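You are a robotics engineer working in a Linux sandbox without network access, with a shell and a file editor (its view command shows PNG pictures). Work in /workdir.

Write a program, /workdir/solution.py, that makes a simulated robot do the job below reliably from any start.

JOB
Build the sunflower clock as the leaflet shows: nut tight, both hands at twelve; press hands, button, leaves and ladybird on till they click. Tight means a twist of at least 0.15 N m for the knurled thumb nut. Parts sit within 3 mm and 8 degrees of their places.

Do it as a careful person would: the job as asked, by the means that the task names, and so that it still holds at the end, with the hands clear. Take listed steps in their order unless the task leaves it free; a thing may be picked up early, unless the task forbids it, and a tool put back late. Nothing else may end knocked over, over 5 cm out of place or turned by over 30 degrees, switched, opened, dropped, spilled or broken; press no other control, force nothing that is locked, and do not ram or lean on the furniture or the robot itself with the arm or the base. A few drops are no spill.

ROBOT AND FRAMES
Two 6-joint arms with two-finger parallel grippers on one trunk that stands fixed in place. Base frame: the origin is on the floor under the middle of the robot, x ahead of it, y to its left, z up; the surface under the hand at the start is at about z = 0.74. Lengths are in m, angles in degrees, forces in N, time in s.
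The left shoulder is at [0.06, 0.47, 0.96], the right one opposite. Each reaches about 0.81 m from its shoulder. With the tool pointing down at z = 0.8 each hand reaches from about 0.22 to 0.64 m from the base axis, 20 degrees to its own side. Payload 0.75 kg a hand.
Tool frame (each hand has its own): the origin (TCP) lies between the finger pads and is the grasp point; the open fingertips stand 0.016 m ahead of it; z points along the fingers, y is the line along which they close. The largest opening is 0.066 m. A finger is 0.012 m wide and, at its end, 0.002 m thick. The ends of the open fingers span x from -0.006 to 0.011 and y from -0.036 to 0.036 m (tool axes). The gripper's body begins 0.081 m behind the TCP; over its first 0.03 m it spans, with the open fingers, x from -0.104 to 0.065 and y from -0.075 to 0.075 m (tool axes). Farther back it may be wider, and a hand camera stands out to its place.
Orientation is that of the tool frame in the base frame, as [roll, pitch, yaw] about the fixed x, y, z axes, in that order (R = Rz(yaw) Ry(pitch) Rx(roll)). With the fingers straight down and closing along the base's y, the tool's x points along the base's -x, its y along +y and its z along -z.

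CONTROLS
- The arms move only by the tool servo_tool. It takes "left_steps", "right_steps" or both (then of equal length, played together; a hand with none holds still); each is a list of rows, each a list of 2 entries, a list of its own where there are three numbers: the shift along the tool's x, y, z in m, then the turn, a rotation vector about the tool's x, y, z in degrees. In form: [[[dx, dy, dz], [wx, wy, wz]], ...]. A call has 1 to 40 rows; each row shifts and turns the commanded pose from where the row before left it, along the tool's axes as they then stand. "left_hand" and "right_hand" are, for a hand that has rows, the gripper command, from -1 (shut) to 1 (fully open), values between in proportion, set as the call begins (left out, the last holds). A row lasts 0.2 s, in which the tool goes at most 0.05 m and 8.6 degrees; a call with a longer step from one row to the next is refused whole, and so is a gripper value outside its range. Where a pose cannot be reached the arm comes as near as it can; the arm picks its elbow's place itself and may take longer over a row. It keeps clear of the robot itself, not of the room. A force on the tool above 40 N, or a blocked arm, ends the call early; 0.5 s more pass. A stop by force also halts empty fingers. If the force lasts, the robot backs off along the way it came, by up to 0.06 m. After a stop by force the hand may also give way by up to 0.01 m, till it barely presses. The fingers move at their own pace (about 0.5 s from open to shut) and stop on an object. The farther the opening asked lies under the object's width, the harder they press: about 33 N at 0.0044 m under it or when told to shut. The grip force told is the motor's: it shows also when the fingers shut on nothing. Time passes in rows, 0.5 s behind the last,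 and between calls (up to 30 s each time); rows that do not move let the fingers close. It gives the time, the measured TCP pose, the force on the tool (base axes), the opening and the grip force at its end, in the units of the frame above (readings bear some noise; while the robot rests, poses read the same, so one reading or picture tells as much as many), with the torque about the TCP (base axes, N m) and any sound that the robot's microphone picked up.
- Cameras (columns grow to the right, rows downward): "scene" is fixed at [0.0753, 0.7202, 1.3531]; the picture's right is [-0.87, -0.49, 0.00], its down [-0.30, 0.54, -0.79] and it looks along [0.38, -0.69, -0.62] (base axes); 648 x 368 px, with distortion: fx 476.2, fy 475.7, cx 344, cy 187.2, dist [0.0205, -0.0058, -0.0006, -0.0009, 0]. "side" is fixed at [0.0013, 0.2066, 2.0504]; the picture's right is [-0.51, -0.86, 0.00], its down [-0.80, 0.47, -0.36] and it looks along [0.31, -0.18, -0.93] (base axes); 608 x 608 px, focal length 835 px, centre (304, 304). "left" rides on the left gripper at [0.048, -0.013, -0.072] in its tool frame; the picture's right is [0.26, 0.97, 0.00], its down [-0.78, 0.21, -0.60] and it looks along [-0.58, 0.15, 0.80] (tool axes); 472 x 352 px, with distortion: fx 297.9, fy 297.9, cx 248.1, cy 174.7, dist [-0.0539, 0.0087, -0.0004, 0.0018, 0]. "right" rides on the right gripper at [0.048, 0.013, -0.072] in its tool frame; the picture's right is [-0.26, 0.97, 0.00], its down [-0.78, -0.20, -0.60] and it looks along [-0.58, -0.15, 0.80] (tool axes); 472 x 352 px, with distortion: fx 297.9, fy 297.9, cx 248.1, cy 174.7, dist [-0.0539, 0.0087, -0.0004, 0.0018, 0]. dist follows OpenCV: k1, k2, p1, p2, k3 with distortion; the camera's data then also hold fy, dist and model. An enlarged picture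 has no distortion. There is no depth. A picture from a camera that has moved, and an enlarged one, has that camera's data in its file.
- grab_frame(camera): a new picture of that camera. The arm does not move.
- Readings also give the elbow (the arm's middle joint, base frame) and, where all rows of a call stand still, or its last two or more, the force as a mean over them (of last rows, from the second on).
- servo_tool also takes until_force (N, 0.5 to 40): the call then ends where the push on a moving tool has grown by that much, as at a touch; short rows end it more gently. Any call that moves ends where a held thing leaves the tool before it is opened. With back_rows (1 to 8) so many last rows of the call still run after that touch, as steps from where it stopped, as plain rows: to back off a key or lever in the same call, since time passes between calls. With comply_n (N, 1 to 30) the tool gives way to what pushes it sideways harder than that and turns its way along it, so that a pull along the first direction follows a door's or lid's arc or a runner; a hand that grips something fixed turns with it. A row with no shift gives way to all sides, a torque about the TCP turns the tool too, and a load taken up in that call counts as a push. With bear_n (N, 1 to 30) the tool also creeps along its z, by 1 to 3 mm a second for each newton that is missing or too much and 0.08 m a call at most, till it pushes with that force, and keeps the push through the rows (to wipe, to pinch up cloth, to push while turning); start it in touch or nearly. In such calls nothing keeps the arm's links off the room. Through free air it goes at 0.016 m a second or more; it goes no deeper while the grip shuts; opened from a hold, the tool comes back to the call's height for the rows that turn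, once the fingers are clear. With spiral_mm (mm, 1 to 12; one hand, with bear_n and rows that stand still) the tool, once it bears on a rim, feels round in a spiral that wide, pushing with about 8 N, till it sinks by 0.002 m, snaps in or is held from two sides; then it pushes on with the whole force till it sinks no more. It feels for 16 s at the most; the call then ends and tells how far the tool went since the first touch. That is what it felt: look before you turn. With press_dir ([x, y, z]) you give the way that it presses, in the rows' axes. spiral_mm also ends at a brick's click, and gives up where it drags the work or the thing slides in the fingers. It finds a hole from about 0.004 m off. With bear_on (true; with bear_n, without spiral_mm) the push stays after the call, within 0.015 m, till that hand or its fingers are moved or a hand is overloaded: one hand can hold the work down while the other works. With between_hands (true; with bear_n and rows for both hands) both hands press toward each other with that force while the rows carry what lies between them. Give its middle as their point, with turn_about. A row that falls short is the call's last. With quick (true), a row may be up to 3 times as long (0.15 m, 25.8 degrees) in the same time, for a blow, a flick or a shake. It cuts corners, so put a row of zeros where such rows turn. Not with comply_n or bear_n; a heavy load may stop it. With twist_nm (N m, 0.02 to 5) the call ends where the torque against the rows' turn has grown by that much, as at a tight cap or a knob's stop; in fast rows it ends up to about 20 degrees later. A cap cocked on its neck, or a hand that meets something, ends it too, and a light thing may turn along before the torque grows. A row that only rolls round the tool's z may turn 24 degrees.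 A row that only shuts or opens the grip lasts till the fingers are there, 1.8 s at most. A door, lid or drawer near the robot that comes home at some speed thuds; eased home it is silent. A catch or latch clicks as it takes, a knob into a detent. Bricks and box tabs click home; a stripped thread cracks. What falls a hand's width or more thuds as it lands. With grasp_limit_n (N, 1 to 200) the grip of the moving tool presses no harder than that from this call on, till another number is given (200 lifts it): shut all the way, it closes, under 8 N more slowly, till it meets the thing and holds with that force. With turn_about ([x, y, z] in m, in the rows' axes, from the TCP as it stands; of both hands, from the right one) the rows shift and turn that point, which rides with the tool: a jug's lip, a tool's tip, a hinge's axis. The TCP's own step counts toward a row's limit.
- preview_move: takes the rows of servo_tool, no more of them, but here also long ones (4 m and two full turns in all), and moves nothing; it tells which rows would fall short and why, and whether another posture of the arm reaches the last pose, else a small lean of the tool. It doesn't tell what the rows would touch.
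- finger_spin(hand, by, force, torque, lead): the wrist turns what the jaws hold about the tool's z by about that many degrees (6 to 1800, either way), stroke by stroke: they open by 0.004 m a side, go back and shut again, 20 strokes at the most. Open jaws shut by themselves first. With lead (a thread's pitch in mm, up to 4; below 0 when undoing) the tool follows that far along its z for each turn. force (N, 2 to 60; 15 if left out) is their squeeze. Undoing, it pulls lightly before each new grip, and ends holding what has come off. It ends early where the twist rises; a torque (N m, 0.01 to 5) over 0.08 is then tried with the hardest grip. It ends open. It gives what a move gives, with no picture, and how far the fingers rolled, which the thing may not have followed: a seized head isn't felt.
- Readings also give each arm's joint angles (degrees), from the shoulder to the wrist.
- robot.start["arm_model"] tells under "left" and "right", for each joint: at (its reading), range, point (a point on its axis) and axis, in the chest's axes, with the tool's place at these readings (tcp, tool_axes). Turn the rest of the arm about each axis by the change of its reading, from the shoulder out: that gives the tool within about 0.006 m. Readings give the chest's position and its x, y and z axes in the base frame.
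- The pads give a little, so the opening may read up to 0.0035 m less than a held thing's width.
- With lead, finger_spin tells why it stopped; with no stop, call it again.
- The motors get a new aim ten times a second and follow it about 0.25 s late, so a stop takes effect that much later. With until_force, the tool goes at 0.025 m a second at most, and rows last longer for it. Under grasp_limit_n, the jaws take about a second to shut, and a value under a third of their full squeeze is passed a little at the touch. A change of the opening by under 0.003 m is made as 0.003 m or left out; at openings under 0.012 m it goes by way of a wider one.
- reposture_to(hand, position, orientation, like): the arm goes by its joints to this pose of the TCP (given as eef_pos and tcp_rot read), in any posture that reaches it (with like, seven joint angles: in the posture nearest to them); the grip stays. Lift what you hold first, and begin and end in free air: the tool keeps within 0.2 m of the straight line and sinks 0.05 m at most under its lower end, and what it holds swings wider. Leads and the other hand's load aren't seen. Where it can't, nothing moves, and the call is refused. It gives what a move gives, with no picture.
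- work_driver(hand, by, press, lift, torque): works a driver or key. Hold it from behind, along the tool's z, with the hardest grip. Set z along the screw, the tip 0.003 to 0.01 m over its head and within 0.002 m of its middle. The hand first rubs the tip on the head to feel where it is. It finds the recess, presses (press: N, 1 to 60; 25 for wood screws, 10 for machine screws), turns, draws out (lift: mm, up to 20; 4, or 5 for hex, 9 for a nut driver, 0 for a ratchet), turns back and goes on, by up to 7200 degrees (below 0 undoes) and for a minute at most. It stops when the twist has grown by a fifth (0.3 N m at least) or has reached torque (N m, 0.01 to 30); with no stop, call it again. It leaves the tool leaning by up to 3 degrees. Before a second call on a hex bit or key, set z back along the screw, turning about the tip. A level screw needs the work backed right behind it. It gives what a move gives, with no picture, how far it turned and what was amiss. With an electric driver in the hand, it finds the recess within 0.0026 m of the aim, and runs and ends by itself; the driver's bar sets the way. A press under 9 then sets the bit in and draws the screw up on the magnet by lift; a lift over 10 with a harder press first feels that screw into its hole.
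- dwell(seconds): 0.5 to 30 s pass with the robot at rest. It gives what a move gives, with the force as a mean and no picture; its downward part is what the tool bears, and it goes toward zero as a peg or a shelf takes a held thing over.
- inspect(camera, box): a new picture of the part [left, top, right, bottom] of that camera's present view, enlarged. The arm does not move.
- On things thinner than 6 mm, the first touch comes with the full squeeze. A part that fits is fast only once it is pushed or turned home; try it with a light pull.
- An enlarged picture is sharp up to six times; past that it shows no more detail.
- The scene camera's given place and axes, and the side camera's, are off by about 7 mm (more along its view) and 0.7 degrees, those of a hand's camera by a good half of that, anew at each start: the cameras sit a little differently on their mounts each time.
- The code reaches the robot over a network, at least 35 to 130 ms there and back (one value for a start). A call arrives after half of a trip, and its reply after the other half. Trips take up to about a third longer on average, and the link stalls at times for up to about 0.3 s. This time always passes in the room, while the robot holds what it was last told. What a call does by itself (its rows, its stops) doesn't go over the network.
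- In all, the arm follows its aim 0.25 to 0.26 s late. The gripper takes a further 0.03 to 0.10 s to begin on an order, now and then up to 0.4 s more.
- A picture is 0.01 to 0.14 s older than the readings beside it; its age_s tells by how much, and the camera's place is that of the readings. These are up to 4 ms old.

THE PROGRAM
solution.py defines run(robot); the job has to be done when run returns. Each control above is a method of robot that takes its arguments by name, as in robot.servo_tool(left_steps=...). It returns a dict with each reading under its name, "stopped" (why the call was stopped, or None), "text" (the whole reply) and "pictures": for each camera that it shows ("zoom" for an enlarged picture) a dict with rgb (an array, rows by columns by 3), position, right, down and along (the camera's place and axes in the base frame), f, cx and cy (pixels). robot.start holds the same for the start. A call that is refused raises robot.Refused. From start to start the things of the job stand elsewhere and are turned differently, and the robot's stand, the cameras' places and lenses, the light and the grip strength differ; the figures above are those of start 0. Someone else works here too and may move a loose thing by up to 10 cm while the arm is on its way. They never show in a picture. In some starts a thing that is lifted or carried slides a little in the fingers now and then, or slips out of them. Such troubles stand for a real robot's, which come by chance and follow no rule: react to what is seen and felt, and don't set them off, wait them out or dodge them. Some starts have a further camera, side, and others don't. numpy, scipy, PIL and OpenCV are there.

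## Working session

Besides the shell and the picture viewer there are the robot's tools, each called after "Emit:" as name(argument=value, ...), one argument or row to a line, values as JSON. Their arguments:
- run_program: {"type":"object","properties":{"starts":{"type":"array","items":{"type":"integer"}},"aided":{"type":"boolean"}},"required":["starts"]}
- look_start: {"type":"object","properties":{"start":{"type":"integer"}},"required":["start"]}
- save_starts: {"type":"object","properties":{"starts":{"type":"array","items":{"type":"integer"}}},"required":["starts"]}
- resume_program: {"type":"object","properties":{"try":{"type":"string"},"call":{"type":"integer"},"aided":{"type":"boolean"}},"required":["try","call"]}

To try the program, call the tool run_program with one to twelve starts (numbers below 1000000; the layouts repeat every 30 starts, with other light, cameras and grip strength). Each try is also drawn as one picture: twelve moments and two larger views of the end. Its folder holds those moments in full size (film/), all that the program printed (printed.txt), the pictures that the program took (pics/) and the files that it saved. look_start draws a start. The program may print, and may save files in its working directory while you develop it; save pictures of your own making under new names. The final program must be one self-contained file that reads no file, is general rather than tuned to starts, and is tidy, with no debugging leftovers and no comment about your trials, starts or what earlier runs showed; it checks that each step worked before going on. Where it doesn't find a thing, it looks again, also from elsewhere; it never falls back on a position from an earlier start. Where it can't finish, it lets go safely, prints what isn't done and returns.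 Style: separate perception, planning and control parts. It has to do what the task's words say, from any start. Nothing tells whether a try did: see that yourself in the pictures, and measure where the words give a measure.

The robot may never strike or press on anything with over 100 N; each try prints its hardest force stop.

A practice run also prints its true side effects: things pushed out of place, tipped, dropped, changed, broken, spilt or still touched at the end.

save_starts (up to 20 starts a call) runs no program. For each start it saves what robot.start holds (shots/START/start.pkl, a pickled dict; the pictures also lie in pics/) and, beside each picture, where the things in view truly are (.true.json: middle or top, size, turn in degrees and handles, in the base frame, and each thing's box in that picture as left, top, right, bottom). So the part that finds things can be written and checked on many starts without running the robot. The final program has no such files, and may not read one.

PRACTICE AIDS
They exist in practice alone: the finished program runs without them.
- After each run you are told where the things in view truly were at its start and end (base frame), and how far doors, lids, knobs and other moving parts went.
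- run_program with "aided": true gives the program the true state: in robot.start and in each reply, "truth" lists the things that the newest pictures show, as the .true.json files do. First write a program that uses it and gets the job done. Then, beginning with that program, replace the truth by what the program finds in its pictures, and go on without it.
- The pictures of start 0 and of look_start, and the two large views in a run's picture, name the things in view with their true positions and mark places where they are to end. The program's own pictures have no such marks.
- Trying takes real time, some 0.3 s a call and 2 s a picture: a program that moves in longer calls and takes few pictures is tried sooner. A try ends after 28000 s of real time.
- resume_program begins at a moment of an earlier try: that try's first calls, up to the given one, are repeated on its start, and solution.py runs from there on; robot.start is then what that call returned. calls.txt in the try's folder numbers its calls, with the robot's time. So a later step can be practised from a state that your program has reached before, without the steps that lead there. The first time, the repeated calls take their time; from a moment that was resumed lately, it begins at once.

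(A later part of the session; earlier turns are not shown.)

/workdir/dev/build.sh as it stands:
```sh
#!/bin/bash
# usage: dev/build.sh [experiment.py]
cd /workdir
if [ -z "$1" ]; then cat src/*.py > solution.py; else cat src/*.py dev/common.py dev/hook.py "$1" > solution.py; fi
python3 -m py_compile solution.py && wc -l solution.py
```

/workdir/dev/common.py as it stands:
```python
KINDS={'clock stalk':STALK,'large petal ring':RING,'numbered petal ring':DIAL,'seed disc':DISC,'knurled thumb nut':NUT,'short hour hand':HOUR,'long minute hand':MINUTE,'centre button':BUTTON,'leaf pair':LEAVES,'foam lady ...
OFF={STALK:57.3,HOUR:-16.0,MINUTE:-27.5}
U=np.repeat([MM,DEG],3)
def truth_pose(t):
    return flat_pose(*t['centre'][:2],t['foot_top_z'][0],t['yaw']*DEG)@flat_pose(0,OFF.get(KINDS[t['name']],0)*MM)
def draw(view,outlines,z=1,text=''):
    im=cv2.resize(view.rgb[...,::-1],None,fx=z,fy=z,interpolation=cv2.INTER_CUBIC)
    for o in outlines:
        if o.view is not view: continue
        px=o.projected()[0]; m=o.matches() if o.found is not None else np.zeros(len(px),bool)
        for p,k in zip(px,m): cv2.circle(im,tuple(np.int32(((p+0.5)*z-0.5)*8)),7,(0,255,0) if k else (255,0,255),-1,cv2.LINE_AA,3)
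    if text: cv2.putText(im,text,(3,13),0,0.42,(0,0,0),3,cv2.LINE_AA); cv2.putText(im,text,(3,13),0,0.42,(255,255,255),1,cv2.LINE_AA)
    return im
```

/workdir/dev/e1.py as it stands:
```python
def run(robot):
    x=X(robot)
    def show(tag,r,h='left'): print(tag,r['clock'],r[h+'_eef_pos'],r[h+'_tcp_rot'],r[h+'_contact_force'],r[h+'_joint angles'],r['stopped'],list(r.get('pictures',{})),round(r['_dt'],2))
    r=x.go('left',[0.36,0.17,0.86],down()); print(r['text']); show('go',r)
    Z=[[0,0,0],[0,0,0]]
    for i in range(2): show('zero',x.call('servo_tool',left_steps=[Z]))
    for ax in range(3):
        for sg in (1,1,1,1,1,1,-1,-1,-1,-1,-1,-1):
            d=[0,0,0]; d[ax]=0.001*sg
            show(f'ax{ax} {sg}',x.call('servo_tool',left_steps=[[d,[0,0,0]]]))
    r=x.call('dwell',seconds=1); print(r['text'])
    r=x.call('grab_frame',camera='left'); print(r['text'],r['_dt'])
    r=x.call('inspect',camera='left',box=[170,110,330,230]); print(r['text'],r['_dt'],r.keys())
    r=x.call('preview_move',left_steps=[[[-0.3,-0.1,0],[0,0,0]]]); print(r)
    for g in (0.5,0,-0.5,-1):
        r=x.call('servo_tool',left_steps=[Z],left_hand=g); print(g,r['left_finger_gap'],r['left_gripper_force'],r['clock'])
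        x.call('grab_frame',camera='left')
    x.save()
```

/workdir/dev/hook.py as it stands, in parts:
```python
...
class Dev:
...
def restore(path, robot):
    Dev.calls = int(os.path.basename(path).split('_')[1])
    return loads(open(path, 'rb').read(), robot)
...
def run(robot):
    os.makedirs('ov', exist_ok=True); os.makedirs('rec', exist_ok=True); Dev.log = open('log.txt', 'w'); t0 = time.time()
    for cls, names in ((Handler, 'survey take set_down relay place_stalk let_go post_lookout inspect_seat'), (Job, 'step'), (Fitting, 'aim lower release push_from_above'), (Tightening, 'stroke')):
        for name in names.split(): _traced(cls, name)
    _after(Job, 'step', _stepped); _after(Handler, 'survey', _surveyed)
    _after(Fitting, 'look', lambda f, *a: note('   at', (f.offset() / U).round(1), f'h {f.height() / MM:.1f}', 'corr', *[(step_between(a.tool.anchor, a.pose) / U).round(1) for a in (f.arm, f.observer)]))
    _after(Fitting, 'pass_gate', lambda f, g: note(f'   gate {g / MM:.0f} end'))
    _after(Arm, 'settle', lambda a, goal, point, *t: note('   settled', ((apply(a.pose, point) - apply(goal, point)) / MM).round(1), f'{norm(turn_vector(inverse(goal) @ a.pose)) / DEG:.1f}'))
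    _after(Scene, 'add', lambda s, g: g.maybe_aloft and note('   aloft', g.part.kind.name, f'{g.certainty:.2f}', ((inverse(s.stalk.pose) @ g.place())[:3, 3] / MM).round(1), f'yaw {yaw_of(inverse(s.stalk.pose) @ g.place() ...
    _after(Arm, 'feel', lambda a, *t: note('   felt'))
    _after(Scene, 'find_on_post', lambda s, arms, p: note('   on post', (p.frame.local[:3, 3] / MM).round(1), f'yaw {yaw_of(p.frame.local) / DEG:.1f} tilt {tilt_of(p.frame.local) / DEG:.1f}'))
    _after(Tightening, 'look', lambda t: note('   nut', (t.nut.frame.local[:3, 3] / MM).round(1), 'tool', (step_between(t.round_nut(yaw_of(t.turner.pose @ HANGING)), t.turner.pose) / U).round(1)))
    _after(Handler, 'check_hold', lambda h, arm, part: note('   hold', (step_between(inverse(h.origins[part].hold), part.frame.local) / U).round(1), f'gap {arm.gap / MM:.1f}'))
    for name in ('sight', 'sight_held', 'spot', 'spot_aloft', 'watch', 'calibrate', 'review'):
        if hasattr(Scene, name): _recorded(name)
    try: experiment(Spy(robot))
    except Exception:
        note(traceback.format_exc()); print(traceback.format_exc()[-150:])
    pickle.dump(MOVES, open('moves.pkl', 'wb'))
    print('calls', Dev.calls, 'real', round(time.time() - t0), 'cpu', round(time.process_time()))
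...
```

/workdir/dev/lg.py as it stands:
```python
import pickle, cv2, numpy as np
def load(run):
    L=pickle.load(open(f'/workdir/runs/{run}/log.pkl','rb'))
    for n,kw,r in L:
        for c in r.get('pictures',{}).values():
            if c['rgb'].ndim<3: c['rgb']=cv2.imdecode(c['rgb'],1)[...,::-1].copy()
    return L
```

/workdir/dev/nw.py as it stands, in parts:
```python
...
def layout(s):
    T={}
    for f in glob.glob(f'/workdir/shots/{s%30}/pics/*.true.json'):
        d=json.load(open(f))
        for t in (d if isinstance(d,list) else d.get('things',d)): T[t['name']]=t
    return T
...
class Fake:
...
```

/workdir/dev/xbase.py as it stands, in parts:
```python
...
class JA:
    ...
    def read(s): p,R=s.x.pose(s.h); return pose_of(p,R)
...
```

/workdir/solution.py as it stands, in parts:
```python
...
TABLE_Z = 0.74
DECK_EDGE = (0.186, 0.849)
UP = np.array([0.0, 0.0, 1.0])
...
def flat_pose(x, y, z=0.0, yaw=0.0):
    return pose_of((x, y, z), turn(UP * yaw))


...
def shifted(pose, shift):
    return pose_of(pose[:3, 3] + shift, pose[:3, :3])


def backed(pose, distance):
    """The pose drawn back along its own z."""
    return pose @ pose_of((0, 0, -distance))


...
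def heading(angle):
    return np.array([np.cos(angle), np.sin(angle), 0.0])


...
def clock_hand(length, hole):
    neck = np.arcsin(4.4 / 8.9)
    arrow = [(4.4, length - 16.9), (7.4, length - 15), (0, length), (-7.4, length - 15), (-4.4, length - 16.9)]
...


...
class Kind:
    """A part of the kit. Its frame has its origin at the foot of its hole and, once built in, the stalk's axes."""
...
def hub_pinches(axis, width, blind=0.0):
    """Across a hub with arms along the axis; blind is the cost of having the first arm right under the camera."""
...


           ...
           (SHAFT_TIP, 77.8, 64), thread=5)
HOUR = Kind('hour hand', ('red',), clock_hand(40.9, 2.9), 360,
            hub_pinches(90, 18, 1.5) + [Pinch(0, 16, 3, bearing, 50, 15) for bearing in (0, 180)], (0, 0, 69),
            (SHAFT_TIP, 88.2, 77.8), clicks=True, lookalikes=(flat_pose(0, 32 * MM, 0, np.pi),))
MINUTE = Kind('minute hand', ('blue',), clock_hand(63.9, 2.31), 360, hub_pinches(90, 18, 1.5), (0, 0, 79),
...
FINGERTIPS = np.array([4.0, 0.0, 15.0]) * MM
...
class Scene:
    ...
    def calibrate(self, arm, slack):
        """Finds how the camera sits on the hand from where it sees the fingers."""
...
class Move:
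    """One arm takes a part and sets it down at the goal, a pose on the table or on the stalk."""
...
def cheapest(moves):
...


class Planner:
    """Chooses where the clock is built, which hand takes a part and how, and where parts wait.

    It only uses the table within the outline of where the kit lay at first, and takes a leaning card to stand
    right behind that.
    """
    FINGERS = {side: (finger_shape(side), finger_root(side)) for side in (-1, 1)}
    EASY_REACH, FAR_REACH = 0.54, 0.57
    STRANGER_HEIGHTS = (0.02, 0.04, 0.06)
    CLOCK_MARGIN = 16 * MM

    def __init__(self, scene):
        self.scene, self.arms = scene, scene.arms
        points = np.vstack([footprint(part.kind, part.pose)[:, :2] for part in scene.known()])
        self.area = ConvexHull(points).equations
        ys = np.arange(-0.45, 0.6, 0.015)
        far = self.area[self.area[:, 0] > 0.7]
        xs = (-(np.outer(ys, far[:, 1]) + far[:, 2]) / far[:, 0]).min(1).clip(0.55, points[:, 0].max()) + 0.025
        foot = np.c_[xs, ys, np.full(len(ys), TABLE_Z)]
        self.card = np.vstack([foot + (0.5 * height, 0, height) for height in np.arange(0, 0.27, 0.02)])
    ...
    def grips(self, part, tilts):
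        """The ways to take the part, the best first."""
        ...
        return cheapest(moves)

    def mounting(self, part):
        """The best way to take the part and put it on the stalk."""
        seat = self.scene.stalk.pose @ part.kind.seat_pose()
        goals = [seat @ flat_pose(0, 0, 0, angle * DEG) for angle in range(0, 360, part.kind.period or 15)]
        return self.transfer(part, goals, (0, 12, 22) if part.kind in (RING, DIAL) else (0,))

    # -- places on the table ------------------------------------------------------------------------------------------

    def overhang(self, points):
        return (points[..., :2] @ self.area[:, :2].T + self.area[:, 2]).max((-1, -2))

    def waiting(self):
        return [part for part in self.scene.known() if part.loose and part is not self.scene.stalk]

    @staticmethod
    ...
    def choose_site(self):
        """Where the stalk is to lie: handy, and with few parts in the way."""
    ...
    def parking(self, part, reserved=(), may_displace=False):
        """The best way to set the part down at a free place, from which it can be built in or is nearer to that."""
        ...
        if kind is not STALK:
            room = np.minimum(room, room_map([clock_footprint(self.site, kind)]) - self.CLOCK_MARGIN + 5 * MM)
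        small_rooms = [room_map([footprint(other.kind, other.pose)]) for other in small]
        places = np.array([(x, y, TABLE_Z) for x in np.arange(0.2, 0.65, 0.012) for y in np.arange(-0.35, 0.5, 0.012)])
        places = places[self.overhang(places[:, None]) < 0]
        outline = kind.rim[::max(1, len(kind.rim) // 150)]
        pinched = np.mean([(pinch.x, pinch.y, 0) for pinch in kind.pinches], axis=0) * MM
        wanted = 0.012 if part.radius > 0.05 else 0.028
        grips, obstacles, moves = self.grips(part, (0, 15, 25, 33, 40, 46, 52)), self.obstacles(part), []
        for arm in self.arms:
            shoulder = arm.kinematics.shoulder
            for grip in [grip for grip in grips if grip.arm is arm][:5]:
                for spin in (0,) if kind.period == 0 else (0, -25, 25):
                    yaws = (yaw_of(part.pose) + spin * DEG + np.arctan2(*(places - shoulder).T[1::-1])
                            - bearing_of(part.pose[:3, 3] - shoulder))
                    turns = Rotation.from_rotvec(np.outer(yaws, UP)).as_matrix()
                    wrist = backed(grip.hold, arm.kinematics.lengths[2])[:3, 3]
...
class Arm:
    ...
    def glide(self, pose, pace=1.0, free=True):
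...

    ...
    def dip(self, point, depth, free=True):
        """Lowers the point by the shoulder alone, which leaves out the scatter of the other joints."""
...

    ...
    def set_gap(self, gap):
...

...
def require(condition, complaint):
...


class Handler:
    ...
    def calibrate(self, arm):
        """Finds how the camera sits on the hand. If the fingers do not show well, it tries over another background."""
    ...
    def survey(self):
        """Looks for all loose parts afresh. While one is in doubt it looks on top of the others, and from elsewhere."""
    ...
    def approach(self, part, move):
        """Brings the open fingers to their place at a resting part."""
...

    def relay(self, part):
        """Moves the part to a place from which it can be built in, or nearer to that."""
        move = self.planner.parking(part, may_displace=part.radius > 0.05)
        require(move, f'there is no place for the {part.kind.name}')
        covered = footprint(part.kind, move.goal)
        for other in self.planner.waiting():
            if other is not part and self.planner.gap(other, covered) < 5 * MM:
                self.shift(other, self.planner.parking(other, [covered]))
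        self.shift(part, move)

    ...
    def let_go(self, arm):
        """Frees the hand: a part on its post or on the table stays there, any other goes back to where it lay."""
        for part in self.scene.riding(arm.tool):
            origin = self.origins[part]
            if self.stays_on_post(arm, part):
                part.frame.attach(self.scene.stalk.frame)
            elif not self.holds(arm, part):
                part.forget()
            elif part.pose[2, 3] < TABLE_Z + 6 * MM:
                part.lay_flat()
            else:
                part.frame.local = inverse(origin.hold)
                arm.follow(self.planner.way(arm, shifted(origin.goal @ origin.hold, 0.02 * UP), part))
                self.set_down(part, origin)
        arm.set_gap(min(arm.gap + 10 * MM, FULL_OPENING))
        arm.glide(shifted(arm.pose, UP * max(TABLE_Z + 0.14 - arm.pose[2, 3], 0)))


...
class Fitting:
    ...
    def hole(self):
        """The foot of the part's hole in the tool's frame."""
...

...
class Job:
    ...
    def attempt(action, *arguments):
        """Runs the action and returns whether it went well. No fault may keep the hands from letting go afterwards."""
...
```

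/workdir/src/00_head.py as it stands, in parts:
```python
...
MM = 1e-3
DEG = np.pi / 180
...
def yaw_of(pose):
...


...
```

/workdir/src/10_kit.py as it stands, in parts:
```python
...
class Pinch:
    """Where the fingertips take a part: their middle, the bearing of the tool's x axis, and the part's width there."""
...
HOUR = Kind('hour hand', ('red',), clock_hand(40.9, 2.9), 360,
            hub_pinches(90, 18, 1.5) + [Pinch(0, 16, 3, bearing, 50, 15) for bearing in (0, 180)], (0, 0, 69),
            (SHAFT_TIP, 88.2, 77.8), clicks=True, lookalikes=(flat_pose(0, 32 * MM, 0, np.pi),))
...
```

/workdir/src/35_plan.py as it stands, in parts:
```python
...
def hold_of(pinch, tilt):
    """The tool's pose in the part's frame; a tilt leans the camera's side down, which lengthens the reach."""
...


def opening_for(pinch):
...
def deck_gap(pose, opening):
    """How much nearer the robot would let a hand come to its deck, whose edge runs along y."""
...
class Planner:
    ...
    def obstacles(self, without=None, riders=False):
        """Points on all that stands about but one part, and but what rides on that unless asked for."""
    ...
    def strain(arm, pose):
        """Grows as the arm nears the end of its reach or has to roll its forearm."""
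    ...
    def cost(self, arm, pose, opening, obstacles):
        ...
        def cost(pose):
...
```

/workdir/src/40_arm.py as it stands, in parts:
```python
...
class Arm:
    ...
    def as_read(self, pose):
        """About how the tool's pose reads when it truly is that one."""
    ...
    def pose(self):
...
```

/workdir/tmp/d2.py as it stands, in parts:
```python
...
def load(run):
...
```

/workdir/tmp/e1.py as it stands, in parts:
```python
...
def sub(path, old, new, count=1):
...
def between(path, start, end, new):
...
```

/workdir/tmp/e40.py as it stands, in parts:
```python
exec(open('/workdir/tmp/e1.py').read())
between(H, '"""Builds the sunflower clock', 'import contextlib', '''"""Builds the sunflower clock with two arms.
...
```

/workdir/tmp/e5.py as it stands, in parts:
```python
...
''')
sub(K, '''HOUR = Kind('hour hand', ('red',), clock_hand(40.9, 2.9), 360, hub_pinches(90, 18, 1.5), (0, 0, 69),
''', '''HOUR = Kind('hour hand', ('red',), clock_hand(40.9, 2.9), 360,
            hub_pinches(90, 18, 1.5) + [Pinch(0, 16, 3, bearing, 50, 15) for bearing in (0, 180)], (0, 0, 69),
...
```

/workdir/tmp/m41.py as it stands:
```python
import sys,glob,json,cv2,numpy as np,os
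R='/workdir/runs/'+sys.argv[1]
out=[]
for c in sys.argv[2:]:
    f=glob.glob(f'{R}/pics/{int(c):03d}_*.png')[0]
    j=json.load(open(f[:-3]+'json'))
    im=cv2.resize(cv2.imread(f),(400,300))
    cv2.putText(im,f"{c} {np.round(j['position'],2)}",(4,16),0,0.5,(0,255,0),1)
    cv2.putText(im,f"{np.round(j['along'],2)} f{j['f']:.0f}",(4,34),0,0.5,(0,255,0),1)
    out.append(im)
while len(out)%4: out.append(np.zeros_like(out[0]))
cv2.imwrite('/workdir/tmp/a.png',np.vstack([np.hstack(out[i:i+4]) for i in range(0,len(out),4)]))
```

View /workdir/tmp/a.png

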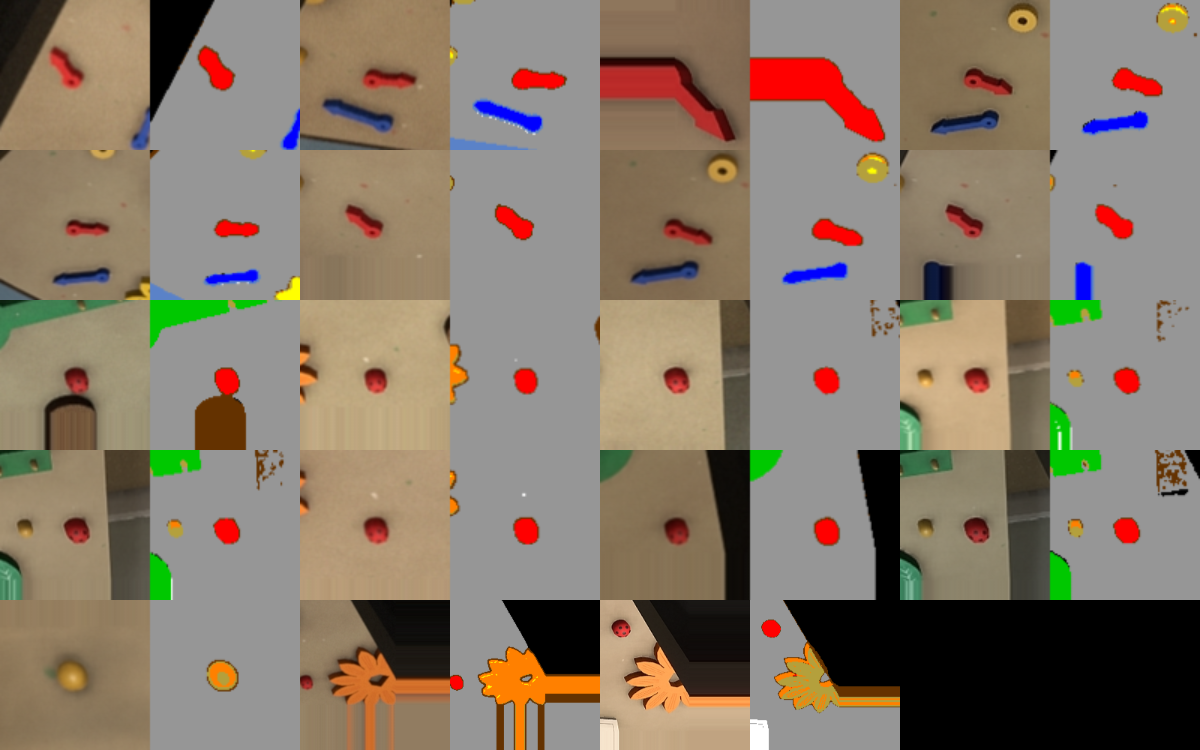

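```bash
cd /workdir; R=runs/041_start112; ls $R/pics | grep png | sed 's/_.*//' | sort -n | awk '$1>1340 && $1<1400' | tr '\n' ' '; echo; ls $R/pics | grep png | sed 's/_.*//' | sort -n | tail -30 | tr '\n' ' '; head -5 $R/calls.txt
```

```text
1342 1351 1353 1364 1366 1374 1376 1383 1385 1395 1397 
2363 2365 2369 2371 2373 2376 2378 2380 2383 2385 2387 2390 2392 2394 2397 2399 2401 2405 2408 2411 2413 2416 2419 2421 2423 2425 2431 2433 2436 2441 1 1.0 s servo_tool
2 2.0 s dwell
3 2.1 s inspect
4 3.3 s servo_tool
5 4.3 s dwell
```

```bash
cd /workdir; python3 - <<'EOF'
import glob,json,os
R='/workdir/runs/041_start112'
L=sorted((int(os.path.basename(f).split('_')[0]),json.load(open(f))) for f in glob.glob(R+'/pics/*zoom.json'))
for n,j in L:
    if n>1380 and j['position'][2]<1.0: print(n,j['position'],j['along'],j['f'])
print(len(L), sum('inspect' in l for l in open(R+'/calls.txt')))
EOF
```

```text
1383 [0.3531, 0.0138, 0.893] [-0.5534, -0.0665, -0.8303] 562.3
1385 [0.2495, 0.2319, 0.7866] [0.2975, -0.935, -0.1934] 1740.5
1395 [0.3544, 0.0158, 0.8955] [-0.5425, -0.0715, -0.837] 566.2
1397 [0.2506, 0.2326, 0.7868] [0.2975, -0.9351, -0.1926] 1710.0
1422 [0.3149, -0.1539, 0.8457] [-0.9192, -0.0199, -0.3934] 859.4
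1424 [0.3149, -0.154, 0.8456] [-0.9192, -0.02, -0.3933] 1125.9
1427 [0.2935, -0.1538, 0.8081] [-0.9214, -0.0289, -0.3876] 793.7
1433 [0.282, -0.155, 0.7934] [-0.9225, -0.0182, -0.3855] 702.5
1755 [0.4276, 0.6893, 0.9008] [0.334, -0.082, -0.939] 937.0
1757 [0.4275, 0.6892, 0.9006] [0.3336, -0.0822, -0.9391] 792.7
2087 [0.4251, 0.6837, 0.9014] [0.3438, -0.0649, -0.9368] 903.8
2089 [0.4251, 0.6837, 0.9013] [0.3437, -0.065, -0.9368] 769.2
2431 [0.3226, -0.1632, 0.82] [-0.9822, -0.0011, -0.1882] 1211.9
2433 [0.3226, -0.1632, 0.8199] [-0.9822, -0.0011, -0.188] 1521.6
2436 [0.2916, -0.1651, 0.788] [-0.9833, 0.0004, -0.182] 1354.6
2441 [0.2747, -0.1682, 0.773] [-0.9844, 0.0091, -0.176] 1362.5
869 869
```

```bash
cd /workdir; python3 tmp/m41.py 041_start112 1422 1424 1427 1433 1755 1757 2087 2089 2431 2433 2436 2441
```

```text
(no output)
```

View /workdir/tmp/a.png

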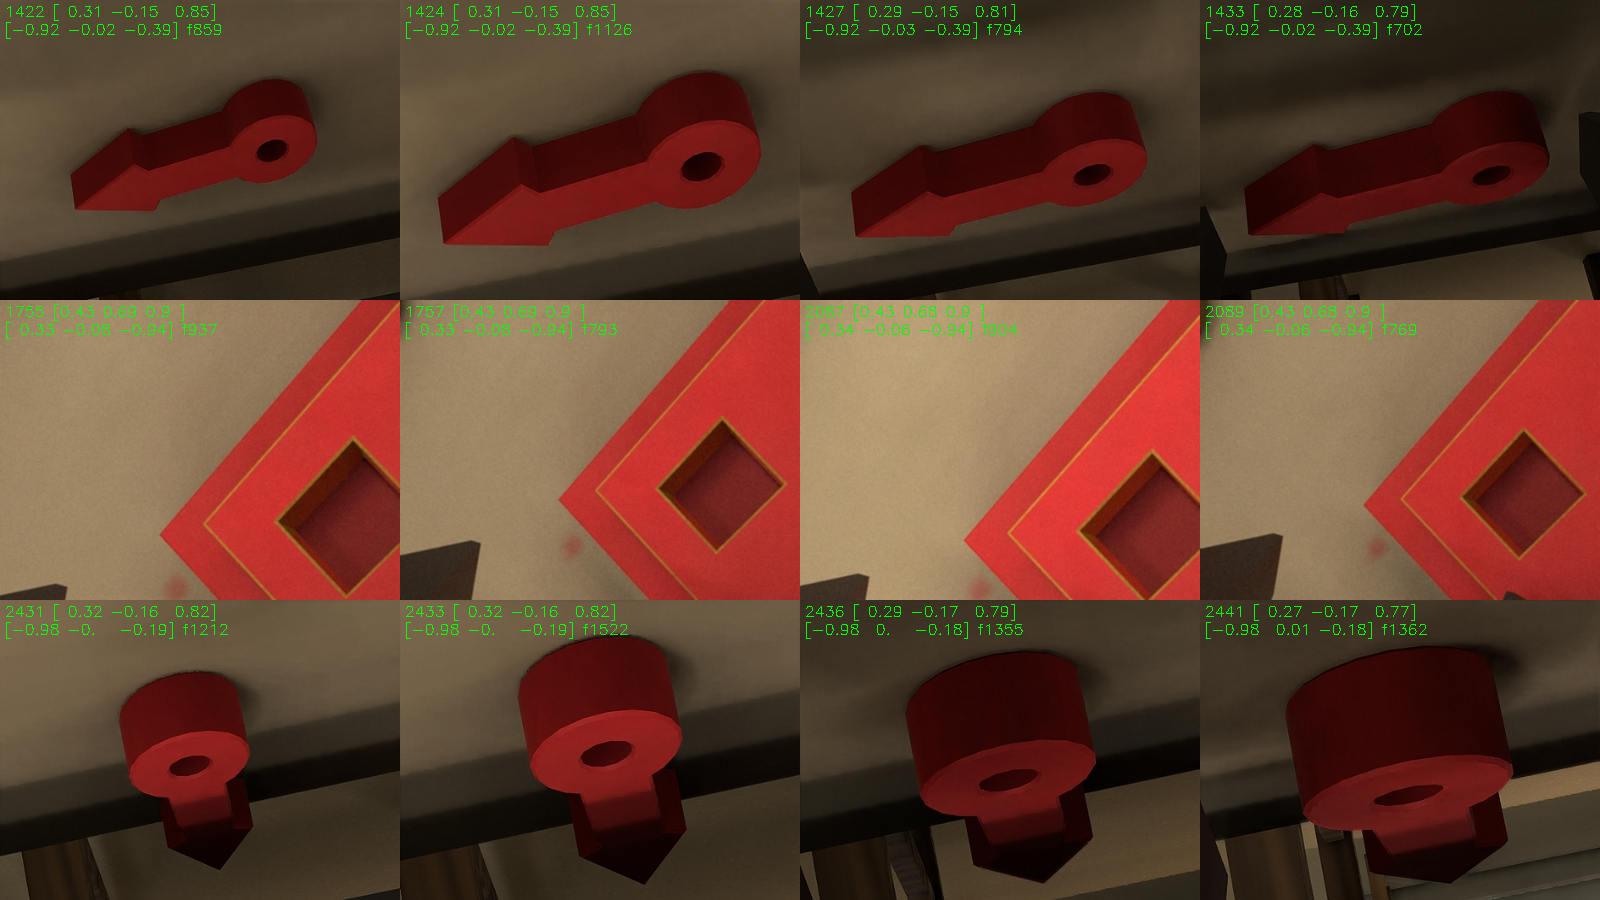

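```bash
cd /workdir; cat dev/nw.py; sed -n 1,25p tmp/r1.py; ls runs/037_start82/*.pkl; grep -A36 "take hour hand right tilt 33" runs/037_start82/log.txt | tail -14 | sed 's/  */ /g' | cut -c1-160; for r in 027 028 029; do grep -E ">> take hour|!!" runs/${r}_start22/log.txt | head -8; done
```

```text
import sys,json,pickle,glob; sys.path.insert(0,'/workdir/dev')
from lg import *; from mont import montage
for f in sorted(glob.glob('/workdir/src/*.py')): exec(compile(open(f).read(),f,'exec'))
exec(open('/workdir/dev/common.py').read())
np.set_printoptions(precision=2,suppress=True,linewidth=200)
def layout(s):
    T={}
    for f in glob.glob(f'/workdir/shots/{s%30}/pics/*.true.json'):
        d=json.load(open(f))
        for t in (d if isinstance(d,list) else d.get('things',d)): T[t['name']]=t
    return T
def undist(c):
    K=np.array([[c['f'],0,c['cx']-0.5],[0,c.get('fy',c['f']),c['cy']-0.5],[0,0,1]]); K2=K.copy(); K2[1,1]=c['f']
    d=dict(c); d['rgb']=cv2.undistort(c['rgb'],K,np.array(c['dist']),None,K2); return d
class Fake:
    Refused=KeyError
    def __init__(s,n): s.start=pickle.load(open(f'/workdir/shots/{n}/start.pkl','rb'))
exec(open('/workdir/dev/hook.py').read())
import os
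Dev.log=sys.stdout; OVS=[]
def _overlay(fit,label): OVS.append(_picture(fit,label))
_note=Arm.note
Arm.note=lambda s,r: r and _note(s,r)
class Replay:
    Refused=KeyError
    def __init__(s,shots): s.shots=[dict(p,rgb=cv2.imdecode(p['rgb'],1)) if 'rgb' in p else p for p in shots]; s.k=0
    def dwell(s,**kw):
        if 'rgb' in s.shots[s.k]: return None
        s.k+=1; return s.shots[s.k-1]
    def inspect(s,**kw): s.k+=1; return {'pictures':{'zoom':s.shots[s.k-1]}}
def record(path):
    name,state,shots,truth=pickle.load(open(path,'rb')); r=Replay(shots); scene,a,k=loads(state,r)
    return name,scene,a,k,r,truth
def replay(path):
    name,scene,a,k,r,truth=record(path); return getattr(scene,name)(*a,**k),scene,a
def recs(run,pat='*'): return sorted(glob.glob(f'/workdir/runs/{run}/rec/{pat}.pkl'))
class Cropper:
    """Answers inspect from one recorded full picture."""
    def __init__(s): s.shot=None
    def dwell(s,**kw): return None
    def inspect(s,camera,box):
        p=dict(s.shot); H,W=p['rgb'].shape[:2]; l,t,r,b=box; z=min(W/(r-l),H/(b-t))
        p['rgb']=cv2.warpAffine(p['rgb'],np.array([[z,0,(0.5-l)*z-0.5],[0,z,(0.5-t)*z-0.5]]),(int((r-l)*z),int((b-t)*z)),flags=cv2.INTER_CUBIC)
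        p.update(f=p['f']*z,cx=(p['cx']-l)*z,cy=(p['cy']-t)*z); return {'pictures':{'zoom':p}}
exec(open('/workdir/dev/nw.py').read())
import time
run=None; out=[]
for a in sys.argv[1:]:
    if '_' in a: run=a; continue
    lo,hi=(map(int,a.split('-')) if '-' in a else (int(a),int(a)))
    for f in recs(run):
        n=int(os.path.basename(f)[:4])
        if lo<=n<=hi:
            Dev.calls=n; t=time.time(); r,scene,args=replay(f); print('      t',round(time.time()-t,2))
ims=[im[:,k:k+472] for im in OVS for k in range(0,im.shape[1],472)]
montage(ims,4 if len(ims)>3 else len(ims),'/workdir/tmp/a.png',400)
runs/037_start82/moves.pkl
runs/037_start82/state_0578_large.pkl
runs/037_start82/state_0656_numbered.pkl
runs/037_start82/state_0985_seed.pkl
runs/037_start82/state_1089_thumb.pkl
runs/037_start82/state_1246_thumb_tight.pkl
runs/037_start82/state_1376_hour.pkl
runs/037_start82/state_1474_minute.pkl
runs/037_start82/state_1560_button.pkl
runs/037_start82/state_1658_leaf.pkl
runs/037_start82/state_1731_ladybird.pkl
[1273] . servo_ r 1 t 1492.70 F [1.8, 2.8, -2.9] M [0.12, -0.07, -0.07] gap 48.40 
[1275] ~ sight_held_hour 0.93 tries 1
[1275] hold [ 1.2 -0. 1. -0.3 1.1 0.3] gap 48.4
[1276] . repost r 0 {'hand': 'right', 'position': [0.20517581214462127, -0.15479734430856465, 0.7945699485355859], 'orientation': [179.92506214839793, 30.535106
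[1277] . servo_ r 8 t 1497.10 F [-3.5, -3.4, 2.2] M [-0.11, 0.09, 0.07] gap 48.40 
[1279] ~ sight_held_hour 0.94 tries 1
[1279] hold [ 1. -0.1 0.8 -0.4 1.1 0.5] gap 48.4
[1279] >> set_down hour hand right tilt 33 cost 19.4
[1280] . servo_ r 2 t 1499.50 F [-1.4, -3.2, 9.3] M [-0.12, 0.15, 0.07] gap 48.70 
[1281] . servo_ r 2 {'right_hand': 0.85} t 1500.70 F [-0.3, -1.2, 6.9] [-0.44, -1.68, 6.51] M [-0.25, 0.0, 0.06] gap 60.50 
[1282] . servo_ r 2 t 1501.70 F [0.2, -0.1, -2.2] M [0.09, -0.08, -0.06] gap 60.50 
[1284] ~ sight_hour 0.98 tries 1
[1284] >> take hour hand right tilt 0 cost 0.8
[1285] . repost r 0 {'hand': 'right', 'position': [0.35017650682960966, -0.14000769708660632, 0.80382373702846], 'orientation': [-179.6923823849904, 29.10908993
[594] >> take hour hand right tilt 33 cost 19.7
[630] >> take hour hand right tilt 0 cost 0.8
```

```bash
cd /workdir; cat > tmp/g41.py <<'EOF'
exec(open('/workdir/dev/nw.py').read())
job=restore('runs/037_start82/state_1246_thumb_tight.pkl',Fake(22))
h=job.handler; pl=h.planner; part=job.scene.parts[HOUR]
print(part.pose[:3,3], yaw_of(part.pose)/DEG, [np.degrees(a.bias) for a in h.arms])
obs=pl.obstacles(part,riders=True); arm=h.arms[1]
for skew in (20,30,35,40,45,50,55,60,90):
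    row=[]
    for tilt in (0,15,25,33,40,46,52):
        p=Pinch(0,0,3,270+skew,18); pose=part.pose@hold_of(p,tilt)
        row.append(f'{pl.cost(arm,pose,opening_for(p),obs):7.1f}/{deck_gap(arm.as_read(pose),opening_for(p))/MM:3.0f}/{pl.strain(arm,pose):.1f}')
    print(skew,*row)
for tilt in (25,33,40,46,52):
    p=Pinch(0,16,3,0,50); pose=part.pose@hold_of(p,tilt); print(tilt,pl.cost(arm,pose,opening_for(p),obs),deck_gap(arm.as_read(pose),opening_for(p))/MM)
EOF
python3 tmp/g41.py; python3 - <<'EOF'
exec(open('/workdir/dev/nw.py').read())
for s in range(30):
    T=layout(s)
    print(s, *[f"{n.split()[-2][:4]}{n.split()[-1][:2]} {t['centre'][0]:.3f} {t['yaw']:.0f};" for n,t in T.items() if n in KINDS and t['centre'][0]<0.255])
EOF
```

```text
[ 0.2  -0.18  0.74] 6.451534419362404 [array([-0.58, -0.15,  0.34,  2.55, -1.09,  0.12]), array([-1.74, -0.44,  0.86,  3.13,  0.89,  0.65])]
20   419.1/-36/0.0   418.7/-36/0.4   494.4/-39/1.3     inf/-36/inf     inf/-33/inf     inf/-30/inf     inf/-28/inf
30   417.1/-36/0.0   420.1/-36/0.4   298.1/-30/1.0   207.7/-24/1.6     inf/-20/inf     inf/-16/inf     inf/-13/inf
35   415.6/-36/0.0   359.1/-33/0.4   210.8/-24/0.9   127.2/-18/1.4    75.9/-13/1.7    45.5/ -9/1.8    30.1/ -6/1.8
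40   413.9/-36/0.0   276.0/-28/0.3   137.1/-19/0.8    66.0/-12/1.2    28.3/ -6/1.4    17.0/ -4/1.5    13.6/ -3/1.5
45   411.9/-36/0.0   201.2/-24/0.3    78.4/-13/0.8    25.1/ -6/1.1     9.8/ -1/1.2     6.6/ -0/1.3     9.8/  1/1.3
50   409.6/-36/0.0   136.7/-19/0.3    36.1/ -8/0.7     6.9/ -0/0.9     3.7/  2/1.1     2.9/  3/1.2     6.3/  5/1.2
55   357.5/-33/0.0    83.7/-14/0.3    10.7/ -2/0.6     2.9/  3/0.8     2.2/  5/1.0     1.8/  7/1.0     5.7/  8/1.1
60   281.8/-29/0.0    43.4/ -9/0.3     3.0/  2/0.6     1.9/  6/0.8     1.4/  8/0.9     1.6/ 10/0.9     6.2/ 12/1.0
90   188.5/-23/0.0     6.6/ -1/0.1     0.9/  8/0.3     0.5/ 12/0.4     0.5/ 15/0.5     0.8/ 18/0.5     2.2/ 20/0.6
25 2.2144256648259124 2.9194109800806807
33 1.1093951371766868 7.2778095373036
40 0.6658715282273626 10.646853880580329
46 0.6277751973579263 13.182962441852865
52 0.9615421985062309 15.377468706864835
0 centbu 0.248 34;
1 centbu 0.246 95;
2
3 leafpa 0.238 -108;
4
5 thumnu 0.251 17;
6
7
8
9 minuha 0.254 -171;
10 hourha 0.237 114;
11
12 minuha 0.252 179; centbu 0.231 -16;
13
14 centbu 0.234 159;
15 leafpa 0.254 89;
16 hourha 0.248 100;
17
18 hourha 0.253 -62;
19
20
21
22 hourha 0.200 7; leafpa 0.231 -80;
23 seeddi 0.245 -143;
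24
25
26
27
28
29
```

```bash
cd /workdir; cp -r src old/src_j; cp solution.py old/solution_041.py; cat > tmp/e41.py <<'EOF'
exec(open('/workdir/tmp/e1.py').read())
sub(K, '''HOUR = Kind('hour hand', ('red',), clock_hand(40.9, 2.9), 360,
            hub_pinches(90, 18, 1.5) + [Pinch(0, 16, 3, bearing, 50, 15) for bearing in (0, 180)], (0, 0, 69),
''', '''HOUR = Kind('hour hand', ('red',), clock_hand(40.9, 2.9), 360, hub_pinches(90, 18, 1.5), (0, 0, 69),
''')
sub(P, '''    # -- places on the table''', '''    def hooking(self, part):
        """The best way to drag the part away from the deck, with a corner of the shut fingertips in its hole."""
        obstacles, moves = self.obstacles(part), []
        for arm, bearing in itertools.product(self.arms, range(-45, 46, 15)):
            pinch = Pinch(0, 0, part.kind.solids[0].top / MM + 2, bearing - yaw_of(part.pose) / DEG, 0)
            hold, goal = hold_of(pinch, 42), shifted(part.pose, 0.05 * heading(bearing * DEG))
            cost = sum(self.cost(arm, pose @ hold, opening_for(pinch), obstacles) for pose in (part.pose, goal))
            moves.append(Move(cost + (bearing / 30) ** 2, arm, pinch, hold, goal))
        return cheapest(moves)

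    # -- places on the table''')
sub(J, '''    def relay(self, part):
        """Moves the part to a place from which it can be built in, or nearer to that."""
        move = self.planner.parking(part, may_displace=part.radius > 0.05)
''', '''    def drag(self, part, move):
        """Drags the part by its hole. It swings round on the way, so it has to be looked for afterwards."""
        require(move, f'the {part.kind.name} lies out of reach')
        arm = move.arm
        self.approach(part, move)
        arm.set_gap(0)
        arm.dip(FINGERTIPS, 8 * MM, free=False)
        arm.glide(shifted(move.goal @ move.hold, -8 * MM * UP), 0.2, free=False)
        arm.glide(shifted(arm.pose, 0.03 * UP), 0.5)
        part.frame.local = move.goal
        self.survey()

    def relay(self, part):
        """Moves the part to a place from which it can be built in, or nearer to that."""
        if self.planner.is_under_deck(part):
            self.drag(part, self.planner.hooking(part))
            return
        move = self.planner.parking(part, may_displace=part.radius > 0.05)
''')
sub(P, '''    def hooking(self, part):''', '''    def is_under_deck(self, part):
        """Whether a part with a hub lies along the robot's deck, so near it that no hand can close on the hub."""
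        return part.kind.has_hub and all(
            deck_gap(grip.arm.as_read(part.pose @ grip.hold), opening_for(grip.pinch)) < 0
            for grip in self.grips(part, self.TILTS)) and part.pose[0, 3] < DECK_EDGE[0] + 0.08

    def hooking(self, part):''')
sub(P, "self.grips(part, (0, 15, 25, 33, 40, 46, 52)), self.obstacles", "self.grips(part, self.TILTS), self.obstacles")
sub(P, "    CLOCK_MARGIN = 16 * MM\n", "    CLOCK_MARGIN = 16 * MM\n    TILTS = (0, 15, 25, 33, 40, 46, 52)\n")
sub(J, '''        arm.glide(shifted(arm.pose, UP * max(TABLE_Z + 0.14 - arm.pose[2, 3], 0)))
''', '''        arm.glide(backed(arm.pose, np.clip(TABLE_Z + 0.05 - arm.pose[2, 3], 0, 0.04)))
        arm.glide(shifted(arm.pose, UP * max(TABLE_Z + 0.14 - arm.pose[2, 3], 0)))
''')
EOF
python3 tmp/e41.py; cat > dev/x3.py <<'EOF'
def experiment(robot):
    job = Job(robot); h = job.handler
    for arm in h.arms: h.calibrate(arm)
    h.survey()
    h.planner.choose_site()
    part = job.scene.parts[HOUR]
    def truth(word):
        robot.grab_frame(camera='right'); robot.grab_frame(camera='scene')
        t = Dev.truth['short hour hand']; print(word, np.round(t['centre'], 3), round(t['yaw']), t['tilt'], Dev.calls - t['call'])
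    variant = int(robot.start['pictures']['scene']['rgb'].sum()) % 3
    if variant == 0:
        HOUR.pinches += [Pinch(0, 0, 2, 270 + s, 18, 10) for s in (-50, 50)]
    for _ in range(2):
        job.attempt(h.relay, part); truth('skew' if variant == 0 else 'drag')
        move = h.planner.mounting(part)
        g = h.planner.grips(part, (0,))
        if g and g[0].cost < 7: break
    print('upright grip', g and round(g[0].cost, 1))
EOF
dev/build.sh dev/x3.py; cat > tmp/g42.py <<'EOF'
exec(open('/workdir/dev/nw.py').read())
job=restore('runs/037_start82/state_1246_thumb_tight.pkl',Fake(22))
h=job.handler; pl=h.planner; part=job.scene.parts[HOUR]
print([(p.kind.name,pl.is_under_deck(p)) for p in pl.waiting()]); m=pl.hooking(part); print(m.cost,m.arm.side,m.pinch,m.goal[:3,3])
for x in (0.19,0.2,0.21,0.22,0.23,0.24,0.25,0.26):
    row=[]
    for yaw in range(0,360,30):
        part.frame.local=flat_pose(x,-0.16,TABLE_Z,yaw*DEG); g=pl.grips(part,pl.TILTS)
        row.append(f"{'D' if pl.is_under_deck(part) else ' '}{min(g[0].cost,99):4.0f}")
    print(x,*row, round(pl.hooking(part).cost,1))
EOF
python3 tmp/g42.py
```

```text
2688 solution.py
[('hour hand', np.True_), ('minute hand', False), ('button', False), ('leaf pair', False), ('ladybird', False)]
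1.039928382868705 right Pinch(x=0, y=0, z=10.95, bearing=np.float64(8.548465580637597), width=0, cost=0.0) [ 0.25 -0.16  0.74]
0.19 D  99 D  60     7     4     7 D  33 D  99 D  62     8     5     9 D  35 1.5
0.2 D  99 D  14     4     2     4    13 D  99 D  15     6     3     6    15 1.0
0.21 D  99     7     3     1     3     9 D  99     8     4     2     4    10 1.0
0.22 D  99     5     2     1     2     7 D  99     7     3     2     3     8 1.0
0.23 D  45     4     1     0     1     6 D  43     6     2     2     3     7 1.0
0.24    15     3     1     0     1     5    14     4     1     1     1     7 0.9
0.25     6     1     0     0     1     4     7     2     0     0     0     3 0.9
0.26     2     1     0     0     0     2     3     0     0     0     0     1 0.9
```

```bash
cd /workdir; python3 - <<'EOF'
exec(open('/workdir/tmp/e1.py').read())
between(P, "        return part.kind.has_hub and all(", "\n    def hooking", '''        near = part.kind.has_hub and part.pose[0, 3] < DECK_EDGE[0] + 0.06
        return near and all(grip.cost > 12 for grip in self.grips(part, self.TILTS))
''')
EOF
sed -i "s/'survey take set_down relay /'survey take set_down drag relay /" dev/hook.py; dev/build.sh dev/x3.py; python3 tmp/g42.py | head -4
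```

```text
2687 solution.py
[('hour hand', True), ('minute hand', np.False_), ('button', False), ('leaf pair', True), ('ladybird', False)]
1.039928382868705 right Pinch(x=0, y=0, z=10.95, bearing=np.float64(8.548465580637597), width=0, cost=0.0) [ 0.25 -0.16  0.74]
0.19 D  99 D  60     7     4     7 D  33 D  99 D  62     8     5     9 D  35 1.5
0.2 D  99 D  14     4     2     4 D  13 D  99 D  15     6     3     6 D  15 1.0
```

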